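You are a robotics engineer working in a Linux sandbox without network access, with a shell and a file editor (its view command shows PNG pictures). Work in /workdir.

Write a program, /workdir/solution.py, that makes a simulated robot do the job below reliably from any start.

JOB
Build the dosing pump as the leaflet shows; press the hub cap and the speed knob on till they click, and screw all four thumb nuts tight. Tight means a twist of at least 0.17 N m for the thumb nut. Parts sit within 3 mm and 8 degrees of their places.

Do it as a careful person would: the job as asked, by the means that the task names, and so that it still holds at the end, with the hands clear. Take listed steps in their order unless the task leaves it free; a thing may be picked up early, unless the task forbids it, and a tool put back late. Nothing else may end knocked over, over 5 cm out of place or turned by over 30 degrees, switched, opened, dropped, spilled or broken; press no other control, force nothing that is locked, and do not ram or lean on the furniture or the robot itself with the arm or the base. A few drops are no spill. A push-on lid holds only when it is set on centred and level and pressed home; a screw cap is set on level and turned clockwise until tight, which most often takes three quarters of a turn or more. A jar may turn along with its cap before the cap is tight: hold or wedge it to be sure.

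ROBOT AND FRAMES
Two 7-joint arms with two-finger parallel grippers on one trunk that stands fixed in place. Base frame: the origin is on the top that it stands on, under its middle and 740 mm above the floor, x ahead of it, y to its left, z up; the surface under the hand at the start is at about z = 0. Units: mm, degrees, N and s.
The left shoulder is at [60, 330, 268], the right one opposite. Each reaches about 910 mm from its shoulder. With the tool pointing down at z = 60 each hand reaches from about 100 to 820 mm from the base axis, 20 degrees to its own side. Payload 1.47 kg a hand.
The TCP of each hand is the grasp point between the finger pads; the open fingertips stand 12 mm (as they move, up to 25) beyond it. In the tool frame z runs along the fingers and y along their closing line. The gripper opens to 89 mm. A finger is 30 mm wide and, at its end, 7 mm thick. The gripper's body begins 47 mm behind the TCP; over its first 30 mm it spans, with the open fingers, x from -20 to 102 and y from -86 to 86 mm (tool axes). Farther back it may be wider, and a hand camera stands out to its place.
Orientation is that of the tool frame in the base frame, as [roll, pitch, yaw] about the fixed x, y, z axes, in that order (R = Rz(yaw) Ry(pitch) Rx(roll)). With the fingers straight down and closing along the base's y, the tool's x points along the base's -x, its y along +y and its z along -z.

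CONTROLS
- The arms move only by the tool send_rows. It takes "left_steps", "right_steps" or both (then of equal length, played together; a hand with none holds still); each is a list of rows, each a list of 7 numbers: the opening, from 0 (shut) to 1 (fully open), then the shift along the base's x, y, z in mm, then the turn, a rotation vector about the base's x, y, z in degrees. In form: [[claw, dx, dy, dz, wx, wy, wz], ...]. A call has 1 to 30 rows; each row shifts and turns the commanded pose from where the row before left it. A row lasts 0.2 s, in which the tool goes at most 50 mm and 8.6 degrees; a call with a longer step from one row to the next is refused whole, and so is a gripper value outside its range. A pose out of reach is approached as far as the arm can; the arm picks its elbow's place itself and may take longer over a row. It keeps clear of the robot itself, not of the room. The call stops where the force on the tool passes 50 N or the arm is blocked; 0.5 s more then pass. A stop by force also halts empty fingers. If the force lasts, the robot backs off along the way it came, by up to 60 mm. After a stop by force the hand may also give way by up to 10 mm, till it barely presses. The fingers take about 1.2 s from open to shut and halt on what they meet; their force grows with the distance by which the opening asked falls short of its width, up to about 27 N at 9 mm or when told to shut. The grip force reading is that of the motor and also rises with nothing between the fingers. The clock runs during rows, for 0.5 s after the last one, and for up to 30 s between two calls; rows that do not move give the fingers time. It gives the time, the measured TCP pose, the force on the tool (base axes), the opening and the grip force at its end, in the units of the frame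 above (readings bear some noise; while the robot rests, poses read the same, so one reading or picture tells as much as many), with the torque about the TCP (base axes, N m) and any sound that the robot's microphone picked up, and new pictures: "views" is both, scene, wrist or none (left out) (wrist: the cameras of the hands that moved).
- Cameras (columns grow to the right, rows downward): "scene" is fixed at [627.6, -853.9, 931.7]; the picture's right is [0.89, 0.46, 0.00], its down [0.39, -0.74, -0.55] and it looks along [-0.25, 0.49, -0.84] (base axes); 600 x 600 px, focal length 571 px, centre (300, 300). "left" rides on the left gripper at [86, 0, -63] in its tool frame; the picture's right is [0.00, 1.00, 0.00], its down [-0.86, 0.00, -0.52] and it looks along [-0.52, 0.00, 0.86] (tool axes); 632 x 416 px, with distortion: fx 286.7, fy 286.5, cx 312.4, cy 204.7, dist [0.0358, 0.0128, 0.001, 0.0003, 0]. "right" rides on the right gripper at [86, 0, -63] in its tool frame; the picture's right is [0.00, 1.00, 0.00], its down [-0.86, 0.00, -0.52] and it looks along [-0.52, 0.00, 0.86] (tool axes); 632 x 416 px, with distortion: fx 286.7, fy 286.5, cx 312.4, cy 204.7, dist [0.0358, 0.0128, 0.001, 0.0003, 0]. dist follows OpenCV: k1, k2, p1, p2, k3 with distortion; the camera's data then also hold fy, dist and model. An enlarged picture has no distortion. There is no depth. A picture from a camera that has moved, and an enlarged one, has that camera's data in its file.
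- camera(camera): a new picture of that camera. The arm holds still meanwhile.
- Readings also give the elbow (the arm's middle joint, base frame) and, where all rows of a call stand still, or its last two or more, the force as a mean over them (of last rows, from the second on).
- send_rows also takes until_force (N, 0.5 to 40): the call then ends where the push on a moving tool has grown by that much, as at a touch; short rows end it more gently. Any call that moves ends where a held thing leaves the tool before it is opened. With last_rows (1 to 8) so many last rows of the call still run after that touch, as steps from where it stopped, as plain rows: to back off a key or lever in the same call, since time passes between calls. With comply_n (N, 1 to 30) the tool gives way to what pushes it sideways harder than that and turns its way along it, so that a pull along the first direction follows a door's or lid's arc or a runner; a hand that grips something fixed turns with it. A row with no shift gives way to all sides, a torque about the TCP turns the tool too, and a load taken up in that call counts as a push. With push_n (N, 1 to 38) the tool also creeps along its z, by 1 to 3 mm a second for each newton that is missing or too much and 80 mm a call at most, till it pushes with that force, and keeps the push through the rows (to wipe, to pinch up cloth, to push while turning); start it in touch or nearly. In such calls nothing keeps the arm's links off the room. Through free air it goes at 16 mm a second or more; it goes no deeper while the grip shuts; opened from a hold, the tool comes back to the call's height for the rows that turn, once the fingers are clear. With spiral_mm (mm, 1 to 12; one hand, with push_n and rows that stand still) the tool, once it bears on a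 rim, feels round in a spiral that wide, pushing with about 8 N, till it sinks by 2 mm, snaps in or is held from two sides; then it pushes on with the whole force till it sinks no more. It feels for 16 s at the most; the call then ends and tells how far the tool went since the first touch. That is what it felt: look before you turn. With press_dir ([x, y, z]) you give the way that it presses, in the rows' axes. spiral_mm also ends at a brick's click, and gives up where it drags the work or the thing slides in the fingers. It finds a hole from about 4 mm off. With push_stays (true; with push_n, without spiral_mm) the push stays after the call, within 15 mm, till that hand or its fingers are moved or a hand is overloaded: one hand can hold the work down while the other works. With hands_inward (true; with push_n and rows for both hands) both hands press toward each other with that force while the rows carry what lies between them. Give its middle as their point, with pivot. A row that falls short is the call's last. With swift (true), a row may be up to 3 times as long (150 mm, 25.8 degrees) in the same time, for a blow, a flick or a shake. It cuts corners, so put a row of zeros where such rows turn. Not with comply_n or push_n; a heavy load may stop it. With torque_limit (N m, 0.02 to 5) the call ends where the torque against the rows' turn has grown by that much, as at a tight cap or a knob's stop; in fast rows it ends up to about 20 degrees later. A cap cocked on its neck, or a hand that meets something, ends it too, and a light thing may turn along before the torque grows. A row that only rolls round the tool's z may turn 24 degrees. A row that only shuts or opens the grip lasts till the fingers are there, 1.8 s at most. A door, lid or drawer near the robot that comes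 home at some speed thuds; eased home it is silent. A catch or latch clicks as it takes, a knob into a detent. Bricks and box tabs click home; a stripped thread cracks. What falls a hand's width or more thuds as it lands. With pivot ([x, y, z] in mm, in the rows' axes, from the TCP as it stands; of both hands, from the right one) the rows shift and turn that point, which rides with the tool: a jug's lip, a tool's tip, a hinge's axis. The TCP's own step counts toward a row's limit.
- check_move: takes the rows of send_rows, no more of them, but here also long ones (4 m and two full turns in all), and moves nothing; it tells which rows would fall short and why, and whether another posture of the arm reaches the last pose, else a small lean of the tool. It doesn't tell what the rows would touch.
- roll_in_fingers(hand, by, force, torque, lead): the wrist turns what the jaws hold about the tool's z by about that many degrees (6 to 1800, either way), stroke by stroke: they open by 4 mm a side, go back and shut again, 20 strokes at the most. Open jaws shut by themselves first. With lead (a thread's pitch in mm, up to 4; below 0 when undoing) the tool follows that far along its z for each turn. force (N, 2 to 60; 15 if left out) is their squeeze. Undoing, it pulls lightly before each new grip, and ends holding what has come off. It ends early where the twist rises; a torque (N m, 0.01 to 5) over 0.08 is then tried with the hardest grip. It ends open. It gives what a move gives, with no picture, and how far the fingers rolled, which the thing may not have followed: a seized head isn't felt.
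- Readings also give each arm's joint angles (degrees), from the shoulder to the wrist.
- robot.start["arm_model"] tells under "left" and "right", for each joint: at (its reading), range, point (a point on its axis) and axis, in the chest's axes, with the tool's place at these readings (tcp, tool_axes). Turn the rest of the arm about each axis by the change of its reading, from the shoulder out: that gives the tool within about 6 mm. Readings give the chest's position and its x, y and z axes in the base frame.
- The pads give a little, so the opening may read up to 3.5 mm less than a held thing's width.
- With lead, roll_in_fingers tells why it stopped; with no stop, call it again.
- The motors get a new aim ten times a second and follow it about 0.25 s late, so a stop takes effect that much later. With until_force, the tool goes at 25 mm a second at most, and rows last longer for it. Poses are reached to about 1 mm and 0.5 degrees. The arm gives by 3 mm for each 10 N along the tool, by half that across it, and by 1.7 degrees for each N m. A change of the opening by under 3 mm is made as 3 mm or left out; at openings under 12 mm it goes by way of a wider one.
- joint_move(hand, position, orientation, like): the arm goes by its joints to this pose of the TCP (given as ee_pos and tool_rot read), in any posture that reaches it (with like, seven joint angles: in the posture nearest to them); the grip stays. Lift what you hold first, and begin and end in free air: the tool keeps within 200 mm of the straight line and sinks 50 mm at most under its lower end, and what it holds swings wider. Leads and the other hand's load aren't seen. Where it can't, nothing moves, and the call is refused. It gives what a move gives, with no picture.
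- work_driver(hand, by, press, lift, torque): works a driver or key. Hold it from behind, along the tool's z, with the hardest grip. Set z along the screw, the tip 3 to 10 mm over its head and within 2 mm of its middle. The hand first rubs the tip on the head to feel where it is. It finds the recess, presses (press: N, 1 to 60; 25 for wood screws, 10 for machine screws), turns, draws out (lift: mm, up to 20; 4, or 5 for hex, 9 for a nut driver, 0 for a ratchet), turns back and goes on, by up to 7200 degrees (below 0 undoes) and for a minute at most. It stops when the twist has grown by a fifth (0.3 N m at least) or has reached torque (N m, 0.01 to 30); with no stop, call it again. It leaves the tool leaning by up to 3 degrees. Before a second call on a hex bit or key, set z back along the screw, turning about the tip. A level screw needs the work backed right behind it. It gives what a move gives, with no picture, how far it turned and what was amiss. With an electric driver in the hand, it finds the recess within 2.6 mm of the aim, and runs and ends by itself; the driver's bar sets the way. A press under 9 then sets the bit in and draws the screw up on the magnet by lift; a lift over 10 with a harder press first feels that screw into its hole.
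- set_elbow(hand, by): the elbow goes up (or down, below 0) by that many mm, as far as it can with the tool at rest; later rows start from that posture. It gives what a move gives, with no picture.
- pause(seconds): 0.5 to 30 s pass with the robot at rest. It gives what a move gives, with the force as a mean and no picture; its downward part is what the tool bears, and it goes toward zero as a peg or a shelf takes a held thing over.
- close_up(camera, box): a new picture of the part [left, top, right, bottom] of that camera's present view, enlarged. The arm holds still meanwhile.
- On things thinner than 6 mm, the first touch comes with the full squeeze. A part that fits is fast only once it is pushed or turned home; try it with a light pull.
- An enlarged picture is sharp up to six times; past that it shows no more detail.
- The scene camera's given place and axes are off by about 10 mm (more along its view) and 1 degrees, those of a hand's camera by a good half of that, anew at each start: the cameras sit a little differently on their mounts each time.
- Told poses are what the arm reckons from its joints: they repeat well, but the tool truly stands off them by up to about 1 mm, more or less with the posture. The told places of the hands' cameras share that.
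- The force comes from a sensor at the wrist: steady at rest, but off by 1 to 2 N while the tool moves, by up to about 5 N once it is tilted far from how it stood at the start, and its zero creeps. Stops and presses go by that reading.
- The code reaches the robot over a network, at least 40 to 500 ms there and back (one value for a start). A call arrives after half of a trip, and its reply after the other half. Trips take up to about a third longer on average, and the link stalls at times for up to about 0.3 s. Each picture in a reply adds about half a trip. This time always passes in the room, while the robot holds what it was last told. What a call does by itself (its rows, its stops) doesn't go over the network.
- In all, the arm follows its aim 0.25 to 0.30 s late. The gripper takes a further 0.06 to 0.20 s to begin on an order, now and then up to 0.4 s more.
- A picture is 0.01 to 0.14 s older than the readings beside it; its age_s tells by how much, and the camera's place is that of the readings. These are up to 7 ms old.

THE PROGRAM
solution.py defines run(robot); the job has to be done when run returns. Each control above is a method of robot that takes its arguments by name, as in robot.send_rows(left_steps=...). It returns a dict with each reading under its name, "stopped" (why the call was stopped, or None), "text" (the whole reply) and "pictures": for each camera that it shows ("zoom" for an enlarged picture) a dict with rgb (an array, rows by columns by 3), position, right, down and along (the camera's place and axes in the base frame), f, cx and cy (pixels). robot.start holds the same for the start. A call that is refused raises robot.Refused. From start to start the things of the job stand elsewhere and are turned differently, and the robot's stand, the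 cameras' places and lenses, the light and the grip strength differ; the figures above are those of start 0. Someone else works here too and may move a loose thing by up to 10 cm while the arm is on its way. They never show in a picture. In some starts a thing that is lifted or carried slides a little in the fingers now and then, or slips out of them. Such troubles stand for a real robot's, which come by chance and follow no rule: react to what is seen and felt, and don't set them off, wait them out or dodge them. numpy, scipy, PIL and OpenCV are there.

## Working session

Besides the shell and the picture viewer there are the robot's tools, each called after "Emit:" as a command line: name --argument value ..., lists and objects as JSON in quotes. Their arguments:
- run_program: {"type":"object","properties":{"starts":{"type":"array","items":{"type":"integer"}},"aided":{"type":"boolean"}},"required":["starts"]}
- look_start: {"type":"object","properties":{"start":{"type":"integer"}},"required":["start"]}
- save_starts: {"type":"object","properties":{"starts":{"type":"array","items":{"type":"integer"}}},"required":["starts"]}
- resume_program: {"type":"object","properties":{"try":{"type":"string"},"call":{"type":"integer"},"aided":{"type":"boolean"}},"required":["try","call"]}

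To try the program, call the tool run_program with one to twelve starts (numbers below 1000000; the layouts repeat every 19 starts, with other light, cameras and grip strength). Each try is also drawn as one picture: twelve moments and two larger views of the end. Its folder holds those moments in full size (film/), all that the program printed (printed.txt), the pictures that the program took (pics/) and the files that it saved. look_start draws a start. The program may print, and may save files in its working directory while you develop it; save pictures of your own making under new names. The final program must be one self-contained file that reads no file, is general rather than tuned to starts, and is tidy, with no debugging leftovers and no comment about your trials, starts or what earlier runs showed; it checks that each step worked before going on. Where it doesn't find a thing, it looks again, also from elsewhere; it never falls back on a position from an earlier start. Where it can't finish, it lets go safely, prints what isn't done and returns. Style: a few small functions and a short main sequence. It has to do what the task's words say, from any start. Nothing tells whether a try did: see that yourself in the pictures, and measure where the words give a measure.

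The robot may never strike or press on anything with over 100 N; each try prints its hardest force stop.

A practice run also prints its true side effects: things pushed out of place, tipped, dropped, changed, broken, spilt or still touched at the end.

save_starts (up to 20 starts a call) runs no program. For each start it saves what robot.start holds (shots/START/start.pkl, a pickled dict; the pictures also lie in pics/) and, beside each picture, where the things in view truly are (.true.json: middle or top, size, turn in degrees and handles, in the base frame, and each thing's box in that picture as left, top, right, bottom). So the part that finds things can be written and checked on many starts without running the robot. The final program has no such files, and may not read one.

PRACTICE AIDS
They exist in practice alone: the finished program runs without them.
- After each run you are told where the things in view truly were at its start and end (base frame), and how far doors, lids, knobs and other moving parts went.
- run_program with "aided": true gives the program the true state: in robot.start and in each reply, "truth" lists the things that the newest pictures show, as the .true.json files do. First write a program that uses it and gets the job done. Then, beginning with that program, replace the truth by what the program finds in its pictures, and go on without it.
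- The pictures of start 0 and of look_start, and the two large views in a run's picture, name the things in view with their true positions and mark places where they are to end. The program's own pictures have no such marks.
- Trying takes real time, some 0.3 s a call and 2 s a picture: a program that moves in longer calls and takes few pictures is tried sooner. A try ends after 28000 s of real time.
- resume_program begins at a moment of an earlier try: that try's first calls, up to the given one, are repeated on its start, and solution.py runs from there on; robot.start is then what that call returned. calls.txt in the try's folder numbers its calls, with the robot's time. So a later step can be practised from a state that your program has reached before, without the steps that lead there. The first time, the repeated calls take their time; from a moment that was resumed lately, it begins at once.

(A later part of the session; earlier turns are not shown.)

Emit:
run_program --starts '[58,62,67,75]'

```text
start 58: the program ran to its end; ended at 39 s after 154 calls; force stops 0; side effects: none; picture: runs/034_start58/film.png
truly, at the start (base frame, mm): pump motor middle [333.0, -313.0, 69.0], turned 81.0 degrees; thrust washer middle [297.0, -108.0, 22.0], turned -48.0 degrees; drive disc middle [200.0, 0.0, 25.0], turned -48.0 degrees; roller pin middle [148.0, -47.0, 22.0], turned -48.0 degrees; roller middle [367.0, -73.0, 9.0], turned 132.0 degrees; roller pin middle [181.0, -85.0, 22.0], turned -48.0 degrees; roller pin middle [215.0, -122.0, 22.0], turned -48.0 degrees; roller middle [444.0, -175.0, 10.0], turned 81.0 degrees; keeper disc middle [250.0, -56.0, 24.0], turned -48.0 degrees; track housing middle [454.0, -440.0, 28.0],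 turned 133.0 degrees; inlet fitting middle [596.0, -342.0, 15.0], turned 126.0 degrees; outlet fitting middle [633.0, -583.0, 27.0], turned 164.0 degrees; pump cover middle [635.0, -458.0, 30.0], turned -45.0 degrees; thumb nut middle [753.0, -446.0, 8.0], turned -43.0 degrees; thumb nut middle [478.0, -566.0, 8.0], turned -62.0 degrees; thumb nut middle [376.0, -541.0, 8.0], turned -41.0 degrees
truly, at the end (base frame, mm): pump motor middle [333.0, -313.0, 69.0], turned 81.0 degrees; thrust washer middle [297.0, -108.0, 22.0], turned -48.0 degrees; drive disc middle [200.0, 0.0, 25.0], turned -48.0 degrees; roller pin middle [148.0, -47.0, 22.0], turned -48.0 degrees; roller middle [367.0, -73.0, 9.0], turned 132.0 degrees; roller pin middle [181.0, -85.0, 22.0], turned -48.0 degrees; roller middle [91.0, 16.0, 10.0], turned -9.0 degrees; roller pin middle [215.0, -122.0, 22.0], turned -48.0 degrees; roller middle [444.0, -175.0, 10.0], turned 81.0 degrees; keeper disc middle [250.0, -56.0, 24.0], turned -48.0 degrees; track housing middle [454.0, -440.0, 28.0], turned 133.0 degrees; inlet fitting middle [596.0, -342.0, 15.0], turned 126.0 degrees; outlet fitting middle [633.0, -583.0, 27.0], turned 164.0 degrees; pump cover middle [635.0, -458.0, 30.0], turned -45.0 degrees; hub cap middle [79.0, -163.0, 7.0], turned 176.0 degrees; speed knob middle [103.0, -209.0, 9.0], turned -165.0 degrees

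start 62: the program ran to its end; ended at 66 s after 154 calls; force stops 0; side effects: none; picture: runs/034_start62/film.png
truly, at the start (base frame, mm): pump motor middle [500.0, -261.0, 69.0], turned -57.0 degrees; thrust washer middle [339.0, -100.0, 22.0], turned -48.0 degrees; drive disc middle [241.0, 7.0, 25.0], turned -48.0 degrees; roller pin middle [223.0, -77.0, 22.0], turned -48.0 degrees; roller middle [276.0, -255.0, 9.0], turned -143.0 degrees; roller pin middle [257.0, -114.0, 22.0], turned -48.0 degrees; keeper disc middle [291.0, -49.0, 24.0], turned -48.0 degrees; track housing middle [317.0, -305.0, 28.0], turned -133.0 degrees; inlet fitting middle [712.0, -331.0, 15.0], turned -110.0 degrees; outlet fitting middle [588.0, -621.0, 15.0], turned -141.0 degrees; pump cover middle [670.0, -423.0, 30.0], turned -45.0 degrees; hub cap middle [329.0, 36.0, 7.0], turned 107.0 degrees; speed knob middle [170.0, 94.0, 9.0], turned 113.0 degrees; thumb nut middle [724.0, -573.0, 8.0], turned -120.0 degrees; thumb nut middle [418.0, -460.0, 8.0], turned 95.0 degrees; thumb nut middle [353.0, -397.0, 8.0], turned 55.0 degrees
truly, at the end (base frame, mm): pump motor middle [500.0, -261.0, 69.0], turned -57.0 degrees; thrust washer middle [339.0, -100.0, 22.0], turned -48.0 degrees; drive disc middle [241.0, 7.0, 25.0], turned -48.0 degrees; roller pin middle [189.0, -40.0, 22.0], turned -48.0 degrees; roller middle [53.0, -88.0, 10.0], turned -5.0 degrees; roller pin middle [223.0, -77.0, 22.0], turned -48.0 degrees; roller middle [276.0, -255.0, 9.0], turned -143.0 degrees; roller pin middle [257.0, -114.0, 22.0], turned -48.0 degrees; roller middle [134.0, -186.0, 10.0], turned -165.0 degrees; keeper disc middle [291.0, -49.0, 24.0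], turned -48.0 degrees; track housing middle [317.0, -305.0, 28.0], turned -133.0 degrees; inlet fitting middle [712.0, -331.0, 15.0], turned -110.0 degrees; outlet fitting middle [588.0, -621.0, 15.0], turned -141.0 degrees; pump cover middle [670.0, -423.0, 30.0], turned -45.0 degrees; hub cap middle [329.0, 36.0, 7.0], turned 107.0 degrees; speed knob middle [170.0, 94.0, 9.0], turned 113.0 degrees

start 67: the program ran to its end; ended at 55 s after 154 calls; force stops 0; side effects: none; picture: runs/034_start67/film.png
truly, at the start (base frame, mm): pump motor middle [332.0, -304.0, 69.0], turned -45.0 degrees; thrust washer middle [276.0, -120.0, 22.0], turned -45.0 degrees; drive disc middle [173.0, -18.0, 25.0], turned -45.0 degrees; roller middle [187.0, 73.0, 10.0], turned -53.0 degrees; roller pin middle [159.0, -102.0, 22.0], turned -45.0 degrees; roller middle [147.0, -258.0, 9.0], turned -53.0 degrees; roller pin middle [194.0, -138.0, 22.0], turned -45.0 degrees; roller middle [124.0, -225.0, 10.0], turned 179.0 degrees; keeper disc middle [226.0, -71.0, 24.0], turned -45.0 degrees; track housing middle [452.0, -418.0, 28.0], turned -41.0 degrees; inlet fitting middle [735.0, -423.0, 15.0], turned -152.0 degrees; outlet fitting middle [363.0, -514.0, 15.0], turned 99.0 degrees; pump cover middle [654.0, -449.0, 30.0], turned -47.0 degrees; speed knob middle [395.0, -179.0, 9.0], turned 33.0 degrees; thumb nut middle [762.0, -551.0, 8.0], turned -59.0 degrees; thumb nut middle [530.0, -351.0, 8.0], turned -5.0 degrees
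truly, at the end (base frame, mm): pump motor middle [332.0, -304.0, 69.0], turned -45.0 degrees; thrust washer middle [276.0, -120.0, 22.0], turned -45.0 degrees; drive disc middle [173.0, -18.0, 25.0], turned -45.0 degrees; roller pin middle [124.0, -67.0, 22.0], turned -45.0 degrees; roller middle [187.0, 73.0, 10.0], turned -53.0 degrees; roller pin middle [159.0, -102.0, 22.0], turned -45.0 degrees; roller middle [147.0, -258.0, 9.0], turned -53.0 degrees; roller pin middle [194.0, -138.0, 22.0], turned -45.0 degrees; roller middle [124.0, -225.0, 10.0], turned 179.0 degrees; keeper disc middle [226.0, -71.0, 24.0], turned -45.0 degrees; track housing middle [452.0, -418.0, 28.0], turned -41.0 degrees; inlet fitting middle [735.0, -423.0, 15.0], turned -152.0 degrees; outlet fitting middle [363.0, -514.0, 15.0], turned 99.0 degrees; pump cover middle [654.0, -449.0, 30.0], turned -47.0 degrees; speed knob middle [395.0, -179.0, 9.0], turned 33.0 degrees; thumb nut middle [762.0, -551.0, 8.0], turned -59.0 degrees

start 75: the program ran to its end; ended at 84 s after 154 calls; force stops 0; side effects: none; picture: runs/034_start75/film.png
truly, at the start (base frame, mm): pump motor middle [337.0, -289.0, 69.0], turned 15.0 degrees; thrust washer middle [226.0, -132.0, 22.0], turned -44.0 degrees; drive disc middle [122.0, -31.0, 25.0], turned -44.0 degrees; roller pin middle [73.0, -82.0, 22.0], turned -44.0 degrees; roller middle [358.0, -86.0, 10.0], turned 58.0 degrees; roller pin middle [109.0, -116.0, 22.0], turned -44.0 degrees; roller middle [217.0, -380.0, 10.0], turned -58.0 degrees; roller pin middle [145.0, -151.0, 22.0], turned -44.0 degrees; roller middle [290.0, -94.0, 9.0], turned 124.0 degrees; keeper disc middle [176.0, -83.0, 24.0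], turned -44.0 degrees; track housing middle [413.0, -460.0, 28.0], turned -52.0 degrees; inlet fitting middle [678.0, -615.0, 15.0], turned 173.0 degrees; outlet fitting middle [514.0, -674.0, 15.0], turned -110.0 degrees; pump cover middle [628.0, -463.0, 30.0], turned -46.0 degrees; speed knob middle [291.0, 13.0, 9.0], turned -109.0 degrees; thumb nut middle [563.0, -536.0, 20.0], turned -155.0 degrees
truly, at the end (base frame, mm): pump motor middle [337.0, -289.0, 69.0], turned 15.0 degrees; thrust washer middle [226.0, -132.0, 22.0], turned -44.0 degrees; drive disc middle [122.0, -31.0, 25.0], turned -44.0 degrees; roller pin middle [73.0, -82.0, 22.0], turned -44.0 degrees; roller middle [358.0, -86.0, 10.0], turned 58.0 degrees; roller pin middle [109.0, -116.0, 22.0], turned -44.0 degrees; roller middle [217.0, -380.0, 10.0], turned -58.0 degrees; roller pin middle [145.0, -151.0, 22.0], turned -44.0 degrees; roller middle [290.0, -94.0, 9.0], turned 124.0 degrees; keeper disc middle [176.0, -83.0, 24.0], turned -44.0 degrees; track housing middle [413.0, -460.0, 28.0], turned -52.0 degrees; inlet fitting middle [678.0, -615.0, 15.0], turned 173.0 degrees; outlet fitting middle [514.0, -674.0, 15.0], turned -110.0 degrees; pump cover middle [628.0, -463.0, 30.0], turned -46.0 degrees; hub cap middle [34.0, -217.0, 7.0], turned -177.0 degrees; speed knob middle [291.0, 13.0, 9.0], turned -109.0 degrees
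```

```bash
cd /workdir && echo "d                  -45 -30 -20 -10   0  10  20  30  45"; cat runs/034*/log.txt | grep RES | sed 's/^\[[^]]*\]//' | awk '{printf "%4s %4s %4s    ", $2,$3,$4; for(i=5;i<=13;i++) printf "%4s",$i; for(i=14;i<=NF&&i<27;i++) printf " %s",$i; print ""}'
```

```text
d                  -45 -30 -20 -10   0  10  20  30  45
 136  100  -22      OK  OK  OK  OK  ap  ap  ap   .   . | (-20.4,-252.3,30.4 roll180 tilt-22.0 wr224)(row 6: the arm would meet the robot's body;
 136  100  -33       .  OK  OK  ap  ap  ap   .   .   . | (-18.1,-254.6,30.7 roll180 tilt-33.0 wr272)(row 6: the arm would meet the robot's body;
 136  100  -40       .  ap  ap  ap  ap  ap   .   .   . | (-18.8,-253.9,30.3 roll180 tilt-40.0 wr302)(row 6: the arm would meet the robot's body;
 136  100   38       .   .   .  ap  ap   .   .   .   . | (-18.1,-254.6,30.5 roll0 tilt38.0 wr293)(row 7: the arm would meet the robot's body;
 136  100   47       .  ap  ap  ap  ap  ap   .   .   . | (-19.2,-253.5,29.6 roll0 tilt47.0 wr329)(row 8: the arm would meet the robot's body;
 136  100   57       .  ap  ap  ap  ap  ap  ap   .   . | (-22.2,-250.6,27.7 roll0 tilt57.0 wr366)(row 2: the arm would meet the other arm;
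 136  100   68       .  ap  ap  ap  ap  ap   .  ap   . | (-25.3,-247.6,24.8 roll0 tilt68.0 wr397)(row 3: the arm would meet the other arm;
 136  100   78       .  ap  ap  ap  ap  ap   .   .   . | (-26.4,-246.6,23.0 roll0 tilt78.0 wr414)(row 2: the arm would meet the other arm;
 115   90  -22      OK  OK  OK  OK  OK  OK   .   .   . | (17.0,-237.7,30.4 roll180 tilt-22.0 wr214)h
 115   90  -33       .  OK  OK  OK  OK   .   .   .   . | (18.3,-240.7,30.7 roll180 tilt-33.0 wr262)h
 115   90  -40       .  OK  OK  ap  ap   .   .   .   . | (17.9,-239.8,30.3 roll180 tilt-40.0 wr292)(row 10: the arm would meet the robot's body;
 115   90   38       .   .   .   .   .   .   .   .   . | (18.3,-240.6,30.5 roll0 tilt38.0 wr283)(row 10: the arm would meet the robot's body;
 115   90   47      OK  ap  ap  ap  ap   .   .   .   . | (16.5,-236.6,29.6 roll0 tilt47.0 wr322)(row 10: the arm would meet the robot's body;
 115   90   57      OK  ap   .   .  ap  ap   .   .   . | (15.9,-235.4,27.7 roll0 tilt57.0 wr356)(row 3: the arm would meet the other arm;
 115   90   68      ap   .   .   .  ap  ap  ap   .   . | (14.1,-231.6,24.8 roll0 tilt68.0 wr387)(row 3: the arm would meet the other arm;
 115   90   78       .   .   .   .   .   .   .   .   . | (13.5,-230.2,23.0 roll0 tilt78.0 wr404)(row 3: the arm would meet the other arm;
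  45   94  -22      OK  OK  OK  OK  OK  OK  OK  OK  OK | (138.6,-251.4,30.2 roll180 tilt-22.0 wr224)h
  45   94  -33      OK  OK  OK  OK  OK  OK  OK  OK  OK | (138.0,-252.0,30.5 roll180 tilt-33.0 wr274)h
  45   94  -40       .  OK  OK  OK  OK  OK  OK  OK  OK | (137.2,-252.8,30.2 roll180 tilt-40.0 wr302)h
  45   94   38      OK  OK  OK  OK  OK  OK  OK  OK  OK | (138.3,-251.7,30.3 roll0 tilt38.0 wr295)h
  45   94   47       .  OK  OK  OK  OK  OK  OK  OK  OK | (137.8,-252.2,29.4 roll360 tilt47.0 wr329)h
  45   94   57       .  OK  OK  OK  OK  OK  OK  OK  OK | (139.0,-251.0,27.6 roll360 tilt57.0 wr363)h
  45   94   68       .  OK  OK  OK  OK  OK  OK  OK  OK | (140.2,-249.8,25.5 roll0 tilt68.0 wr392)h
  45   94   78       .  OK  OK  OK  OK  OK  OK  OK  OK | (141.7,-248.3,21.8 roll360 tilt78.0 wr409)h
  45   80  -22       .   .   .   .  OK  OK  OK  ap   . | (129.0,-261.0,32.2 roll180 tilt-22.0 wr210)h
  45   80  -33       .   .   .  ap  OK  OK  OK  ap   . | (130.2,-259.8,32.4 roll180 tilt-33.0 wr263)h
  45   80  -40       .   .   .  ap  OK  OK  OK  OK   . | (130.5,-259.5,30.4 roll180 tilt-40.0 wr293)h
  45   80   38       .   .   .   .   .   .   .   .   . | (129.7,-260.3,30.5 roll0 tilt38.0 wr283)(row 13: the arm would meet the robot's body;
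  45   80   47       .   .   .   .  OK  OK  OK   .   . | (129.3,-260.7,29.6 roll360 tilt47.0 wr317)h
  45   80   57       .   .   .   .  OK  OK  OK   .   . | (130.7,-259.3,27.8 roll0 tilt57.0 wr352)h
  45   80   68       .   .   .   .   .  OK   .   .   . | (131.2,-258.8,24.8 roll0 tilt68.0 wr379)(row 12: the arm would meet the robot's body;
  45   80   78       .   .   .   .   .  OK   .   .   . | (131.4,-258.6,22.6 roll0 tilt78.0 wr394)(row 12: the arm would meet the robot's body;
  90   85  -22      OK  OK  OK  OK  OK  OK  OK  OK   . | (60.0,-233.2,30.4 roll180 tilt-22.0 wr209)h
  90   85  -33       .  OK  OK  OK  OK  OK  OK  OK   . | (60.0,-236.4,30.7 roll180 tilt-33.0 wr257)h
  90   85  -40       .  OK  OK  OK  OK  OK  ap  ap   . | (60.0,-235.4,30.3 roll180 tilt-40.0 wr287)h
  90   85   38       .   .   .   .   .   .   .   .   . | (60.0,-233.9,30.5 roll0 tilt38.0 wr281)(row 11: the arm would meet the robot's body;
  90   85   47       .  OK  OK  OK  OK  OK  ap  ap   . | (60.0,-233.5,30.9 roll0 tilt47.0 wr316)h
  90   85   57      OK  OK  OK  OK  OK   .   .   .   . | (60.0,-230.7,27.7 roll0 tilt57.0 wr351)h
  90   85   68      OK  OK  OK  ap   .   .   .   .  ap | (60.0,-226.4,24.8 roll0 tilt68.0 wr382)(row 11: the arm would meet the robot's body;
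  90   85   78      OK  OK  ap  ap   .   .   .   .   . | (60.0,-224.9,23.0 roll0 tilt78.0 wr399)(row 12: the arm would meet the robot's body;
 160  110  -22      OK  ap  ap  ap  ap  ap  ap  ap  ap | (-54.5,-288.3,30.4 roll180 tilt-22.0 wr234)(row 6: the arm would meet the robot's body;
 160  110  -33       .  ap  ap  ap  ap  ap  ap  ap   . | (-51.4,-289.5,30.7 roll180 tilt-33.0 wr282)(row 6: the arm would meet the robot's body;
 160  110  -40       .  ap  ap  ap  ap  ap  ap  ap   . | (-52.4,-289.1,30.3 roll180 tilt-40.0 wr312)(row 6: the arm would meet the robot's body;
 160  110   38       .  ap  ap  ap  ap  ap  ap  ap   . | (-51.4,-289.4,30.5 roll0 tilt38.0 wr303)(row 6: the arm would meet the robot's body;
 160  110   47      ap  ap  ap  ap  ap  ap  ap  ap   . | (-55.6,-287.9,29.6 roll0 tilt47.0 wr342)(row 2: the arm would meet the other arm;
 160  110   57      ap  ap  ap  ap  ap  ap  ap  ap   . | (-56.8,-287.5,27.7 roll0 tilt57.0 wr376)(row 3: the arm would meet the other arm;
 160  110   68      ap  ap  ap  ap  ap  ap  ap  ap  ap | (-60.8,-286.0,24.8 roll0 tilt68.0 wr407)(row 2: the arm would meet the other arm;
 160  110   78      ap  ap  ap  ap  ap  ap  ap  ap   . | (-62.2,-285.5,23.0 roll0 tilt78.0 wr424)(row 2: the arm would meet the other arm;
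   0   85  -22       .   .   .   .   .   .   .   .   . | (156.8,-330.0,30.4 roll180 tilt-22.0 wr209)(row 10: the arm would meet the robot's body;
   0   85  -33       .   .   .   .   .   .   .   .   . | (153.6,-330.0,30.7 roll180 tilt-33.0 wr257)(row 10: the arm would meet the robot's body;
   0   85  -40       .   .   .   .   .   .   .   .   . | (154.6,-330.0,30.3 roll180 tilt-40.0 wr287)(row 10: the arm would meet the robot's body;
   0   85   38       .   .   .   .   .   .   .   .   . | (156.1,-330.0,30.5 roll0 tilt38.0 wr281)(row 13: the arm would meet the robot's body;
   0   85   47       .   .   .   .   .   .   .   .   . | (156.5,-330.0,30.9 roll0 tilt47.0 wr316)(row 13: the arm would meet the robot's body;
   0   85   57       .   .   .   .   .   .   .   .   . | (159.3,-330.0,27.7 roll0 tilt57.0 wr351)(row 11: the arm would meet the robot's body;
   0   85   68       .   .   .   .  OK   .   .   .   . | (163.6,-330.0,24.8 roll0 tilt68.0 wr382)h
   0   85   78       .   .   .   .   .   .   .   .   . | (165.1,-330.0,23.0 roll0 tilt78.0 wr399)(row 12: the arm would meet the robot's body;
 -30   95  -22       .  OK  OK  OK  OK  OK  OK  OK   . | (152.5,-383.4,30.4 roll180 tilt-22.0 wr219)h
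 -30   95  -33       .  OK  OK  OK  OK  OK  OK   .   . | (149.7,-381.8,30.7 roll180 tilt-33.0 wr267)h
 -30   95  -40       .  OK  OK  OK  OK  OK  OK   .   . | (150.6,-382.3,30.3 roll180 tilt-40.0 wr297)h
 -30   95   38       .   .   .   .   .   .   .   .   . | (151.9,-383.1,30.5 roll0 tilt38.0 wr291)(row 13: the arm would meet the robot's body;
 -30   95   47       .  OK  OK  OK  OK  OK  ap   .   . | (151.0,-382.5,29.6 roll0 tilt47.0 wr324)h
 -30   95   57       .  OK  OK  OK  OK  OK  OK  ap   . | (154.7,-384.7,27.7 roll0 tilt57.0 wr361)h
 -30   95   68       .  OK  OK  OK  OK  OK  OK  OK   . | (157.0,-386.0,26.3 roll0 tilt68.0 wr390)h
 -30   95   78       .  OK  OK  OK  OK  OK  OK   .   . | (159.6,-387.5,23.0 roll0 tilt78.0 wr409)h
```

```bash
cd /workdir && wc -l src/*.py && cat src/a_geometry.py src/e_hand.py
```

```text
  193 src/a_geometry.py
  181 src/b_vision.py
   91 src/c_models.py
   97 src/d_survey.py
  233 src/e_hand.py
   84 src/f_kinds.py
   87 src/g_bench.py
  179 src/h_find.py
  235 src/i_handle.py
  203 src/j_build.py
 1583 total
"""Builds the dosing pump with the right arm, guided by the camera on its hand.

Each part is a small geometric model that is fitted to the edges in the pictures: where it lies,
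how it sits in the fingers, and whether it has reached its seat. Units are mm, degrees and N.
"""
import itertools
from contextlib import suppress
from dataclasses import dataclass
from functools import lru_cache

import cv2
import numpy as np
from numpy.linalg import det, inv, norm
from scipy.optimize import least_squares
from scipy.spatial import ConvexHull
from scipy.spatial.transform import Rotation


class Trouble(Exception):
    """A step did not work."""


class Lost(Trouble):
    """A part is nowhere to be seen."""


class OutOfReach(Trouble):
    """The hand has no free way to where it should go."""


# ---------------------------------------------------------------- poses (4 x 4 matrices)

X, Y, Z = np.eye(3)


def frame(position=(0, 0, 0), turn=(0, 0, 0)):
    pose = np.eye(4)
    pose[:3, :3] = Rotation.from_rotvec(np.array(turn, float), degrees=True).as_matrix()
    pose[:3, 3] = position
    return pose


def at(x=0, y=0, z=0, yaw=0):
    return frame((x, y, z), yaw * Z)


def apply(pose, points):
    return np.asarray(points, float) @ pose[:3, :3].T + pose[:3, 3]


def nudged(pose, shift=(0, 0, 0), turn=(0, 0, 0)):
    """The pose shifted, and turned about its own origin, along the base's axes."""
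    return frame(pose[:3, 3] + shift, turn) @ frame(-pose[:3, 3]) @ pose


def turn_between(start, end):
    return Rotation.from_matrix(end[:3, :3] @ start[:3, :3].T).as_rotvec(degrees=True)


def move_between(start, end):
    return np.r_[(end - start)[:3, 3], turn_between(start, end)]


def heading(vector):
    return np.degrees(np.arctan2(vector[1], vector[0]))


def polar(radius, angle, z=0):
    return np.array([radius * np.cos(np.radians(angle)), radius * np.sin(np.radians(angle)), z])


def wrap(angle, period=360):
    return (angle + period / 2) % period - period / 2


def lean(pose):
    return np.degrees(np.arccos(np.clip(pose[2, 2], -1, 1)))


def unit(vectors):
    return vectors / (norm(vectors, axis=-1, keepdims=True) + 1e-12)


def cheapest(options):
    """Options that begin with their cost, in order and without the hopeless ones."""
    return sorted((option for option in options if option[0] < 40), key=lambda option: option[0])


# ---------------------------------------------------------------- shapes

def circle(radius, z=0, x=0, y=0):
    count = 24 if radius < 6 else 40
    return np.array([polar(radius, angle, z) + (x, y, 0) for angle in np.arange(count) * 360 / count])


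def lathe(*profile, x=0, y=0):
    return np.vstack([circle(radius, z, x, y) for radius, z in profile])


def rectangle(xs, ys, z):
    return np.array([(xs[i], ys[j], z) for i, j in ((0, 0), (1, 0), (1, 1), (0, 1))], float)


def box(xs, ys, zs):
    return np.vstack([rectangle(xs, ys, z) for z in zs])


def rounded_square(half, radius, z):
    return np.array([polar((half - radius) * 2 ** .5, corner, z) + polar(radius, corner + step)
                     for corner in (45, 135, 225, 315) for step in (-45, -27, -9, 9, 27, 45)])


def triangle(side, tip, z):
    """A triangle with cut corners, from the distances of its sides and tips; one tip is at +x."""
    half = (2 * side - tip) / 3 ** .5
    return np.vstack([apply(at(yaw=yaw), [(tip, -half, z), (tip, half, z)]) for yaw in (0, 120, 240)])


def ball(points):
    middle = (points.min(0) + points.max(0)) / 2
    return middle, norm(points - middle, axis=1).max()


def surface_points(hull, spacing):
    """Points spread over a convex hull."""
    points = []
    for corners in hull.points[hull.simplices]:
        count = int(np.ceil(norm(corners - np.roll(corners, 1, 0), axis=1).max() / spacing))
        shares = [(i, j, count - i - j) for i in range(count + 1) for j in range(count + 1 - i)]
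        points.append(np.array(shares) @ corners / count)
    points = np.vstack([hull.points] + points)
    return points[np.unique((points / spacing * 1.5).round(), axis=0, return_index=True)[1]]


class Shape:
    """Convex solids, and closed rims that lie on their top or bottom faces."""

    def __init__(self, solids, top_rims=(), bottom_rims=(), spacing=1.0):
        self.corners = np.vstack(solids)
        self.middle, self.radius = ball(self.corners)
        self.balls = [ball(solid) for solid in solids]
        self.planes, self.skins, edges = [], [], []
        for solid in solids:
            hull = ConvexHull(solid)
            self.planes.append(np.unique(hull.equations.round(5), axis=0))
            self.skins.append(surface_points(hull, max(4, 2 * spacing)))
            normals = hull.equations[:, :3]
            for face, (corners, neighbours) in enumerate(zip(hull.simplices, hull.neighbors)):
                for k, other in enumerate(neighbours):
                    bend = normals[face] @ normals[other]
                    if face < other and bend < .9999:
                        ends = solid[np.delete(corners, k)]
                        edges.append((*ends, normals[face], normals[other], bend < .9))
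        for rims, normal in ((top_rims, Z), (bottom_rims, -Z)):
            edges += [(a, b, normal, normal, True) for rim in rims for a, b in zip(rim, np.roll(rim, 1, 0))]
        pieces = []
        for a, b, *faces in edges:
            count = int(np.ceil(norm(b - a) / spacing))
            pieces += [(a + (b - a) * (k + .5) / count, (b - a) / count, *faces) for k in range(count)]
        self.points, self.spans, self.left, self.right, self.sharp = map(np.array, zip(*pieces))

    def hides(self, pose, points, eye):
        """Tells for each point whether the shape stands between it and the eye."""
        points, eye = apply(inv(pose), points), apply(inv(pose), eye)
        hidden, rays = np.zeros(len(points), bool), unit(points - eye)
        for planes, (middle, radius) in zip(self.planes, self.balls):
            near = norm(np.cross(middle - eye, rays), axis=1) < radius
            start = points[near] @ planes[:, :3].T + planes[:, 3] + .25
            rate = planes[:, :3] @ eye + planes[:, 3] + .25 - start + 1e-9
            crossing = -start / rate
            hidden[near] |= np.where(rate < 0, crossing, 0).max(1) < np.where(rate > 0, crossing, 1).min(1)
        return hidden

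    def outline(self, pose, view):
        """The edge pieces that the view shows: their points, directions and lengths."""
        sight = apply(inv(pose), view.eye) - self.points
        left, right = (self.left * sight).sum(1) > 0, (self.right * sight).sum(1) > 0
        drawn = (left != right) | (self.sharp & left)
        points, spans = apply(pose, self.points[drawn]), self.spans[drawn] @ pose[:3, :3].T
        keep = view.shows(points)
        if len(self.planes) > 1:
            keep &= ~self.hides(pose, points, view.eye)
        points, spans = points[keep], spans[keep]
        return points, unit(spans), norm(np.cross(spans, unit(points - view.eye)), axis=1)

    def foot(self, pose):
        return apply(pose, self.corners)[:, 2].min()

    def rested(self, attitude, place):
        """The pose with this attitude in which the shape's middle stands over the place, its foot on it."""
        pose = nudged(attitude, place - apply(attitude, self.middle))
        return nudged(pose, (place[2] - self.foot(pose)) * Z)


# ---------------------------------------------------------------- the hand

GAP = 3  # between an open finger and the part
WRIST = 300  # behind the TCP


def tool_pose(position, yaw, tilt=0):
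    """The fingers point down with the camera behind the yaw's direction; a tilt swings them to its side."""
    return frame(position, yaw * Z) @ frame(turn=(tilt + 180) * Y)


def backed(pose, distance):
    return pose @ at(z=-distance)


def raised(pose, distance):
    return nudged(pose, distance * Z)


def wrist(pose):
    """Where the wrist is, seen from the arm's foot, and how far it is rolled; 180 is the middle of its range."""
    place = backed(pose, WRIST)[:3, 3] - BASE
    return norm(place[:2]), heading(place), (heading(pose[:, 1]) - 90 - heading(place)) % 360


def steep(pose):
    """Whether the fingers are nearer to level than to upright."""
    return pose[2, 2] > -.7


def strain(pose):
    """How awkward a pose is for the arm. A steep tool must point sideways, or the wrist would hang under it."""
    radius, _, roll = wrist(pose)
    if radius < 176 or steep(pose) and (radius < 300 or abs(roll - 180) < 70):
        return np.inf
    return (abs(roll - 180) / 130) ** 6 + max(0, 215 - radius, radius - 700) / 7


def at_rest(pose):
    """An upright pose high over the table, on the side of this pose's wrist but away from the trunk."""
    bearing = min(wrist(pose)[1], 50)
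    return tool_pose(BASE + polar(420, bearing, 340), bearing + 180)


def hand_boxes(width):
    """The room that the hand takes while it opens from this width: x from, x to, |y| from, |y| to, z up to."""
    tip, inner, outer = max(finger_reach(width), finger_reach(width + 2 * GAP)), width / 2, width / 2 + GAP
    finger = [(15, 7.5, 0), (8.5, 14, 8), (14, 20, 37), (14, 33, 49), (7, 50, 58)]
    body = [(-20, 20, 0, 52, -47), (0, 102, 0, 24, -47), (-42, 42, 0, 55, -77), (-58, 58, 0, 58, -210)]
    return [(-half, half, inner, outer + thick, tip - back) for half, thick, back in finger] + body


def clearance(points, pose, boxes, ahead=0):
    """The least sideways gap between the points and the hand as it goes that far ahead along its z."""
    corners = [(x, side * y, z) for *xs, _, y, z in boxes for x in xs for side in (-1, 1)]
    if apply(pose, corners)[:, 2].min() < 0:
        return -1
    x, y, z = apply(inv(pose), points).T
    near = (abs(x) < 130) & (abs(y) < 120) & (z > -380)
    x, y, z = x[near], abs(y[near]), z[near]
    return min(np.max([x0 - x, x - x1, y0 - y, y - y1], axis=0)[z < end + ahead].min(initial=25)
               for x0, x1, y0, y1, end in boxes)


def swing(start, goal, height, ramp=.25, spacing=22):
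    """Poses from start to goal in which the wrist goes round the arm's foot, and the tool by way of a height."""
    first, last = np.array(wrist(start)), np.array(wrist(goal))
    last[1] = first[1] + wrap(last[1] - first[1])
    _, sweep, roll = last - first
    tipping = turn_between(start, nudged(goal, turn=-(sweep + roll) * Z))
    haste = 2.5 if steep(start) else 1
    turning = abs(sweep + roll) + norm(tipping) * haste
    steps = max(norm((goal - start)[:3, 3]) + 2 * abs(sweep), 5 * turning) / spacing
    stages = np.array([(0, start[2, 3]), (ramp, height), (1 - ramp, height), (1, goal[2, 3])])
    path = []
    for a, b in zip(stages, stages[1:]):
        count = int(np.ceil(norm((b - a) * (steps, 1 / spacing))))
        for share, z in np.linspace(a, b, count + 1)[1:]:
            tipped = nudged(start, turn=tipping * min(share * haste, 1))
            pose = nudged(tipped, turn=(sweep + roll) * share * Z)
            pose[:3, 3] = (BASE + polar(*(first + (last - first) * share)[:2]) + WRIST * pose[:3, 2]) * (1, 1, 0) + z * Z
            path.append(pose)
    return path[:-1] + [goal]


class Hand:
    """The right hand and its camera. Its pose is as measured; rows go on from its aim."""

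    def __init__(self, robot):
        self.robot, self.claw, self.mount, self.aim, self.heard = robot, 1., np.eye(4), np.eye(4), ''
        self.read(robot.start)
        self.aim, self.idle, self.lens = self.pose, self.force, robot.start['pictures']['right']
        self.camera = inv(self.pose) @ told_pose(self.lens)

    def read(self, reply):
        """Takes in a reply. A small miss of the aim is mostly the arm's jitter; a large one means it has moved."""
        self.pose = frame(reply['right_ee_pos'])
        self.pose[:3, :3] = Rotation.from_euler('xyz', reply['right_tool_rot'], degrees=True).as_matrix()
        self.width, self.force, self.joints = (reply[f'right_{name}'] for name in ('width', 'ft_force', 'joint angles'))
        self.heard += str(reply.get('heard') or '')
        miss = move_between(self.aim, self.pose)
        self.aim = nudged(self.aim, *np.split(miss * np.where(abs(miss) > 1.2, 1, .25), 2))
        return reply['stopped']

    def call(self, control, **arguments):
        try:
            return getattr(self.robot, control)(**arguments)
        except self.robot.Refused as refusal:
            raise Trouble(f'the robot refused a move: {refusal}') from refusal

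    def rows(self, path, step, turn):
        rows = []
        for start, end in zip([self.aim] + path, path):
            move = move_between(start, end)
            count = int(max(norm(move[:3]) / step, norm(move[3:]) / turn)) + 1
            rows += [[self.claw, *(move / count).tolist()]] * count
        return rows

    def send(self, rows, **options):
        """Plays the rows; gives the reason if they were stopped."""
        for first in range(0, len(rows), 30):
            for row in rows[first:first + 30]:
                self.aim = nudged(self.aim, row[1:4], row[4:])
            stopped = self.read(self.call('send_rows', right_steps=rows[first:first + 30], **options))
            if stopped:
                return stopped
        return None

    def stay(self, count, **options):
        return self.send([[self.claw] + [0.] * 6] * count, **options)

    def follow(self, path, step=48):
        stopped = self.send(self.rows(path, step, 8.4))
        if not stopped and 1.5 < abs(move_between(self.pose, path[-1])).max() < 12:
            stopped = self.send(self.rows(path[-1:], step, 8.4))
        if stopped or abs(move_between(self.pose, path[-1])).max() > 5:
            raise Trouble(f'the arm {stopped or "fell short"}')
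        self.idle = self.force

    def lift(self, distance):
        """Goes straight up, or back along the fingers if they reach in toward the arm's foot."""
        back = backed if self.aim[2, 0] < -.1 else raised
        self.follow([back(self.aim, distance / 4), back(self.aim, distance)], 20)

    def feel(self, goal, step, force):
        """Goes straight to the goal, or until it meets something, and eases off; gives the distance left."""
        stopped = self.send(self.rows([goal], step, 1.5), until_force=force)
        left = norm(self.pose[:3, 3] - goal[:3, 3])
        if not stopped and left > 1.5 and norm(self.force) > 3:
            self.aim = goal
            self.send(self.rows([self.pose], 10, 1.5))
        return left

    def sink(self, z, step, force):
        """Feels straight down to a height; gives the height that is left."""
        self.feel(raised(self.aim, z - self.aim[2, 3]), step, force)
        return self.pose[2, 3] - z

    def ease_in(self, z, force):
        """Presses down toward a height and gives way to where a chamfer pushes it; tells whether it got there."""
        for _ in range(4):
            if self.pose[2, 3] > z:
                self.stay(4, push_n=force)
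            if self.pose[2, 3] > z:
                aside = np.subtract(self.force, self.idle) * (1, 1, 0)
                self.send([[self.claw, *(aside * .6 / max(norm(aside), 1)).tolist(), 0., 0., 0.]])
        return self.pose[2, 3] <= z

    def grip(self, width):
        self.claw = float(np.clip(width / 88.8, 0, 1))
        self.stay(2)

    def roll(self, turns, torque):
        """Screws down what is between the fingers and leaves them open; tells whether it has come tight."""
        left, tight = turns * 360, False
        while left > 30 and not tight:
            reply = self.call('roll_in_fingers', hand='right', by=min(left, 1800), force=20, torque=torque, lead=PITCH)
            self.read(reply)
            self.aim, self.claw = self.pose, self.width / 88.8
            left, tight = left - max(reply['fingers rolled'], 120), 'rose to the torque' in reply['text']
        return tight

    def keep_posture(self):
        """Keeps the elbow and the wrist up, away from the table."""
        if abs(self.joints[2]) > 25:
            with suppress(Trouble):
                self.read(self.call('set_elbow', hand='right', by=100))
        if abs(self.joints[2]) > 80 or steep(self.pose) and self.joints[5] < 10:
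            raise Trouble('the arm has got into an awkward posture')

    def unwind(self):
        """Goes up and takes a plain posture, in which the wrist can roll far either way."""
        rest = at_rest(self.pose)
        with suppress(Trouble):
            self.lift(max(300 - self.pose[2, 3], 0))
            if steep(self.pose):
                self.follow(swing(self.aim, rest, rest[2, 3]))
        with suppress(Trouble):
            angles = Rotation.from_matrix(rest[:3, :3]).as_euler('xyz', degrees=True)
            self.read(self.call('joint_move', hand='right', position=rest[:3, 3].tolist(), orientation=angles.tolist(),
                                like=[float(wrist(rest)[1]), -10, 0, 110, 0, 80, 0]))
        self.aim = self.pose

    def reaches(self, path, onward):
        rows = self.rows([*path[::-1 - len(path) // 25][::-1], *onward], 2000, 170)
        return 'short' not in self.call('check_move', right_steps=rows)['text']

    def foresee(self, pose, screens=()):
        """The view that the camera would have from this pose of the tool."""
        return View(self.lens, pose @ self.camera @ self.mount, screens)

    def look(self, point=None, radius=None, screens=()):
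        """A new picture, enlarged around a point if one is given."""
        if point is None:
            picture = self.call('camera', camera='right')['pictures']['right']
        else:
            whole = self.foresee(self.pose)
            half = np.clip(radius / whole.pixel(point), 36, 200)
            middle = np.clip(whole.project(point), half, whole.size - half)
            area = [int(value) for value in (*(middle - half), *(middle + half))]
            picture = self.call('close_up', camera='right', box=area)['pictures']['zoom']
        return View(picture, told_pose(picture) @ self.mount, [(fingers(round(self.width)), self.pose), *screens])


def park_left_arm(robot):
    place, rows = np.array(robot.start['left_ee_pos'], float), []
    for goal in (np.array([*place[:2], max(place[2], 400)]), np.array([230, 170, 560])):
        count = int(norm(goal - place) / 45) + 1
        rows += [[1., *((goal - place) / count).tolist(), 0., 0., 0.]] * count
        place = goal
    robot.send_rows(left_steps=rows)
```

```bash
cd /workdir && cat src/g_bench.py src/f_kinds.py
```

```text
# ---------------------------------------------------------------- the bench: what stands where, and moving among it

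class Bench:
    """The things on the table as far as they are known, and the hand that works among them."""

    def __init__(self, robot):
        self.hand = Hand(robot)
        self.room = [Thing(TRUNK, at()), Thing(ARM_FOOT, frame(BASE)), Thing(WALL, TABLE)]
        self.boards, self.loose = [], []
        self.pump = {}  # the motor, under None, and the part of each finished step
        self.held, self.hold = None, None  # the thing in the fingers and its pose in the tool's frame
        self.rest = None  # the attitude in which the held thing can be set down
        self.last_seen = None  # where the thing last handled should be
        self.misses = []  # poses of the tool at which a grip came to nothing
        self.views, self.balance, self.level = [], np.ones(3), 0

    def lacks(self, kind):
        return sum(thing.kind is kind for thing in self.loose + list(self.pump.values())) < kind.count

    def seat(self, step):
        return self.pump[step.on].pose @ step.seat

    def shift_pump(self, pose):
        change = pose @ inv(self.pump[None].pose)
        for thing in self.pump.values():
            thing.pose = change @ thing.pose

    def screens(self, *without):
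        things = self.room + self.boards + self.loose + list(self.pump.values())
        return [(thing.shape, thing.pose) for thing in things if thing not in without]

    def obstacles(self, *without):
        return np.vstack([apply(pose, skin) for shape, pose in self.screens(*without) for skin in shape.skins])

    def ground(self, point):
        """The level of the table, a board or the pump under a point."""
        points = self.obstacles(*self.room, *self.loose)
        return points[norm((points - point)[:, :2], axis=1) < 7, 2].max(initial=self.level)

    def look(self, shape, pose, margin, *without):
        """An enlarged view of a shape that is expected at this pose."""
        screens = self.screens(*without)
        if self.held and self.held not in without:
            screens.append((self.held.shape, self.hand.pose @ self.hold))
        return self.hand.look(apply(pose, shape.middle), shape.radius + margin, screens)

    def sight(self, pose, point, *without):
        """How much of the space round a point the camera would see from this pose of the tool."""
        return self.hand.foresee(pose, self.screens(*without)).shows(point + circle(9)).mean()

    def route(self, goal, *onward):
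        """The lowest free path to the goal, if the arm can follow it and go on to further poses; or None."""
        start, points, boxes = self.hand.aim, self.obstacles(), hand_boxes(self.hand.width)
        if self.held:
            corners = apply(self.hold, self.held.shape.corners)
            boxes.append((corners[:, 0].min(), corners[:, 0].max(), 0, abs(corners[:, 1]).max(), corners[:, 2].max()))
        least = min(12, *(clearance(points, pose, boxes, 15) - 1 for pose in (start, goal)))
        lowest = max(start[2, 3], goal[2, 3], 70 + max(part[-1] for part in boxes))
        heights = np.arange(lowest, max(lowest, 380) + 1, 35)
        paths = (swing(start, goal, height, ramp) for height in heights for ramp in (.25, 0))
        free = (path for path in paths if all(clearance(points, pose, boxes, 15) > least for pose in path))
        return next((path for path in itertools.islice(free, 3) if self.hand.reaches(path, onward)), None)

    def travel(self, goals):
        """Goes to the first of the goals to which there is a way. The tool tips steeply only from a plain posture."""
        path = next(filter(None, map(self.route, goals)), None)
        if path and steep(path[-1]) and not steep(self.hand.aim):
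            self.travel([at_rest(path[-1])])
            self.hand.unwind()
            path = self.route(path[-1])
        if not path:
            raise OutOfReach('there is no free way')
        self.hand.follow(path[::-2][::-1])
        self.hand.keep_posture()

    def face(self, point, distance, roll=180, tilt=0):
        """Brings the camera to bear on a point, with a roll and a tilt as near to these as give a free view."""
        outward, points, boxes = heading(point - BASE), self.obstacles(), hand_boxes(self.hand.width)
        options = []
        for r, t, extra in itertools.product(range(30, 331, 30), (-20, 0, 20, 40), (0, 60, 120)):
            pose = backed(tool_pose(point, outward + r, t), distance + extra)
            options.append((abs(r - roll) / 60 + abs(t - tilt) / 20 + extra / 40 + strain(pose), pose))
        free = (option for option in cheapest(options) if clearance(points, option[1], boxes, 20) > 15)
        judged = [(cost - 5 * self.sight(pose, point), pose) for cost, pose in itertools.islice(free, 40)]
        self.travel(pose for _, pose in cheapest(judged)[:12])

# ---------------------------------------------------------------- the kinds of parts and how they are gripped

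ROUND, THIRDS = range(0, 360, 15), range(0, 360, 120)


@dataclass
class Grip:
    pose: np.ndarray  # of the tool, in the part's frame
    width: float
    cost: float = 0
    tipping: float = 0  # how far the hand tilts on before it sets the part down again
    hold: np.ndarray = None  # the part's pose in the tool's frame, if the fingers turn it as they close


def grips(width, tips, yaws=(0,), offsets=((0, 0),), cost=0):
    """Grips from above with the fingertips at these heights; those listed first are preferred."""
    return [Grip(at(yaw=yaw) @ tool_pose((x, y, tip + finger_reach(width)), 0), width, cost + .4 * i + .3 * j)
            for i, tip in enumerate(tips) for j, (x, y) in enumerate(offsets) for yaw in yaws]


@dataclass(eq=False)
class Kind:
    name: str
    shape: Shape
    grips: list
    turns: tuple = ROUND  # the turns about its axis that leave it looking the same
    paint: tuple = ()  # its range of hues; None for black
    count: int = 1
    two_way: bool = False  # either end may be up
    face: float = 0  # on a large part, the height of the face by which it is found
    stand: float = 0  # the height of its foot where it is laid out
    tray_places: tuple = ()

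    @property
    def round(self):
        return self.turns in (ROUND, THIRDS)

    def attitudes(self):
        """The ways in which it can rest on a table."""
        period = 360 // len(self.turns)
        yaws = [0] if self.turns is ROUND else range(0, period, 6)
        tips = [0] if self.two_way or self.face else [0, 180]
        poses = [at(yaw=yaw) @ frame(turn=tip * X) for tip in tips for yaw in yaws]
        if np.ptp(self.shape.corners[:, 2]) > 10 and not self.face:
            sides = [90 * X] if self.turns is ROUND else [-90 * X, 90 * Y, -90 * Y]
            poses += [at(yaw=yaw) @ frame(turn=side) for side in sides for yaw in range(0, 180 if self.two_way else 360, 10)]
        return poses


@dataclass(eq=False)
class Thing:
    shape: Shape
    pose: np.ndarray
    kind: Kind = None

    @property
    def middle(self):
        return apply(self.pose, self.shape.middle)


BESIDE = ((0, 0), (5, 0), (-5, 0))
DISC_YAWS = range(0, 120, 15)
FITTING_GRIPS = [Grip(tool_pose((0, -10, tip + finger_reach(17.6)), yaw), 17.6, cost)
                 for tip, cost in ((9, 0), (15, .5)) for yaw in (90, 270)]
WALL_GRIPS = [Grip(at(yaw=yaw) @ tool_pose((0, 40, 44 + finger_reach(20)), turn), 20)
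              for yaw in (0, 90, 270) for turn in (0, 180)]
YELLOW = (30, 75)

THRUST_WASHER = Kind('thrust washer', WASHER, grips(30, (-.8, .5)), two_way=True, stand=20, tray_places=[(70, 55)])
DRIVE_DISC = Kind('drive disc', DRIVE, grips(58, (0, 1.5), DISC_YAWS), THIRDS, None, stand=20, tray_places=[(-75, 55)])
ROLLER_PIN = Kind('roller pin', PIN, grips(8, (20,), offsets=BESIDE), count=3, two_way=True,
                  stand=4, tray_places=[(-75, -15), (-25, -15), (25, -15)])
YELLOW_ROLLER = Kind('roller', ROLLER, grips(18, (6, 13.5), offsets=BESIDE), paint=YELLOW, count=3, two_way=True)
KEEPER_DISC = Kind('keeper disc', KEEPER, grips(58, (1.2,), DISC_YAWS), THIRDS, (8, 34), stand=20, tray_places=[(0, 55)])
HUB_CAP = Kind('hub cap', CAP, grips(22, (4,), offsets=BESIDE), paint=(85, 170))
TRACK_HOUSING = Kind('track housing', HOUSING, WALL_GRIPS, (0,), face=56)
INLET = Kind('inlet fitting', FITTING, FITTING_GRIPS, (0,), (185, 235))
OUTLET = Kind('outlet fitting', FITTING, FITTING_GRIPS, (0,), (-20, 12))
PUMP_COVER = Kind('cover', COVER, grips(22, (7,), range(0, 90, 15)), (0, 90, 180, 270), face=5, stand=20)
THUMB_NUT = Kind('thumb nut', NUT, grips(25, (5,), offsets=BESIDE), paint=YELLOW, count=4)
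SPEED_KNOB = Kind('speed knob', KNOB, grips(28, (4, 9), offsets=BESIDE), paint=None)
KINDS = [TRACK_HOUSING, PUMP_COVER, KEEPER_DISC, DRIVE_DISC, THRUST_WASHER, ROLLER_PIN,
         HUB_CAP, THUMB_NUT, YELLOW_ROLLER, INLET, OUTLET, SPEED_KNOB]
```

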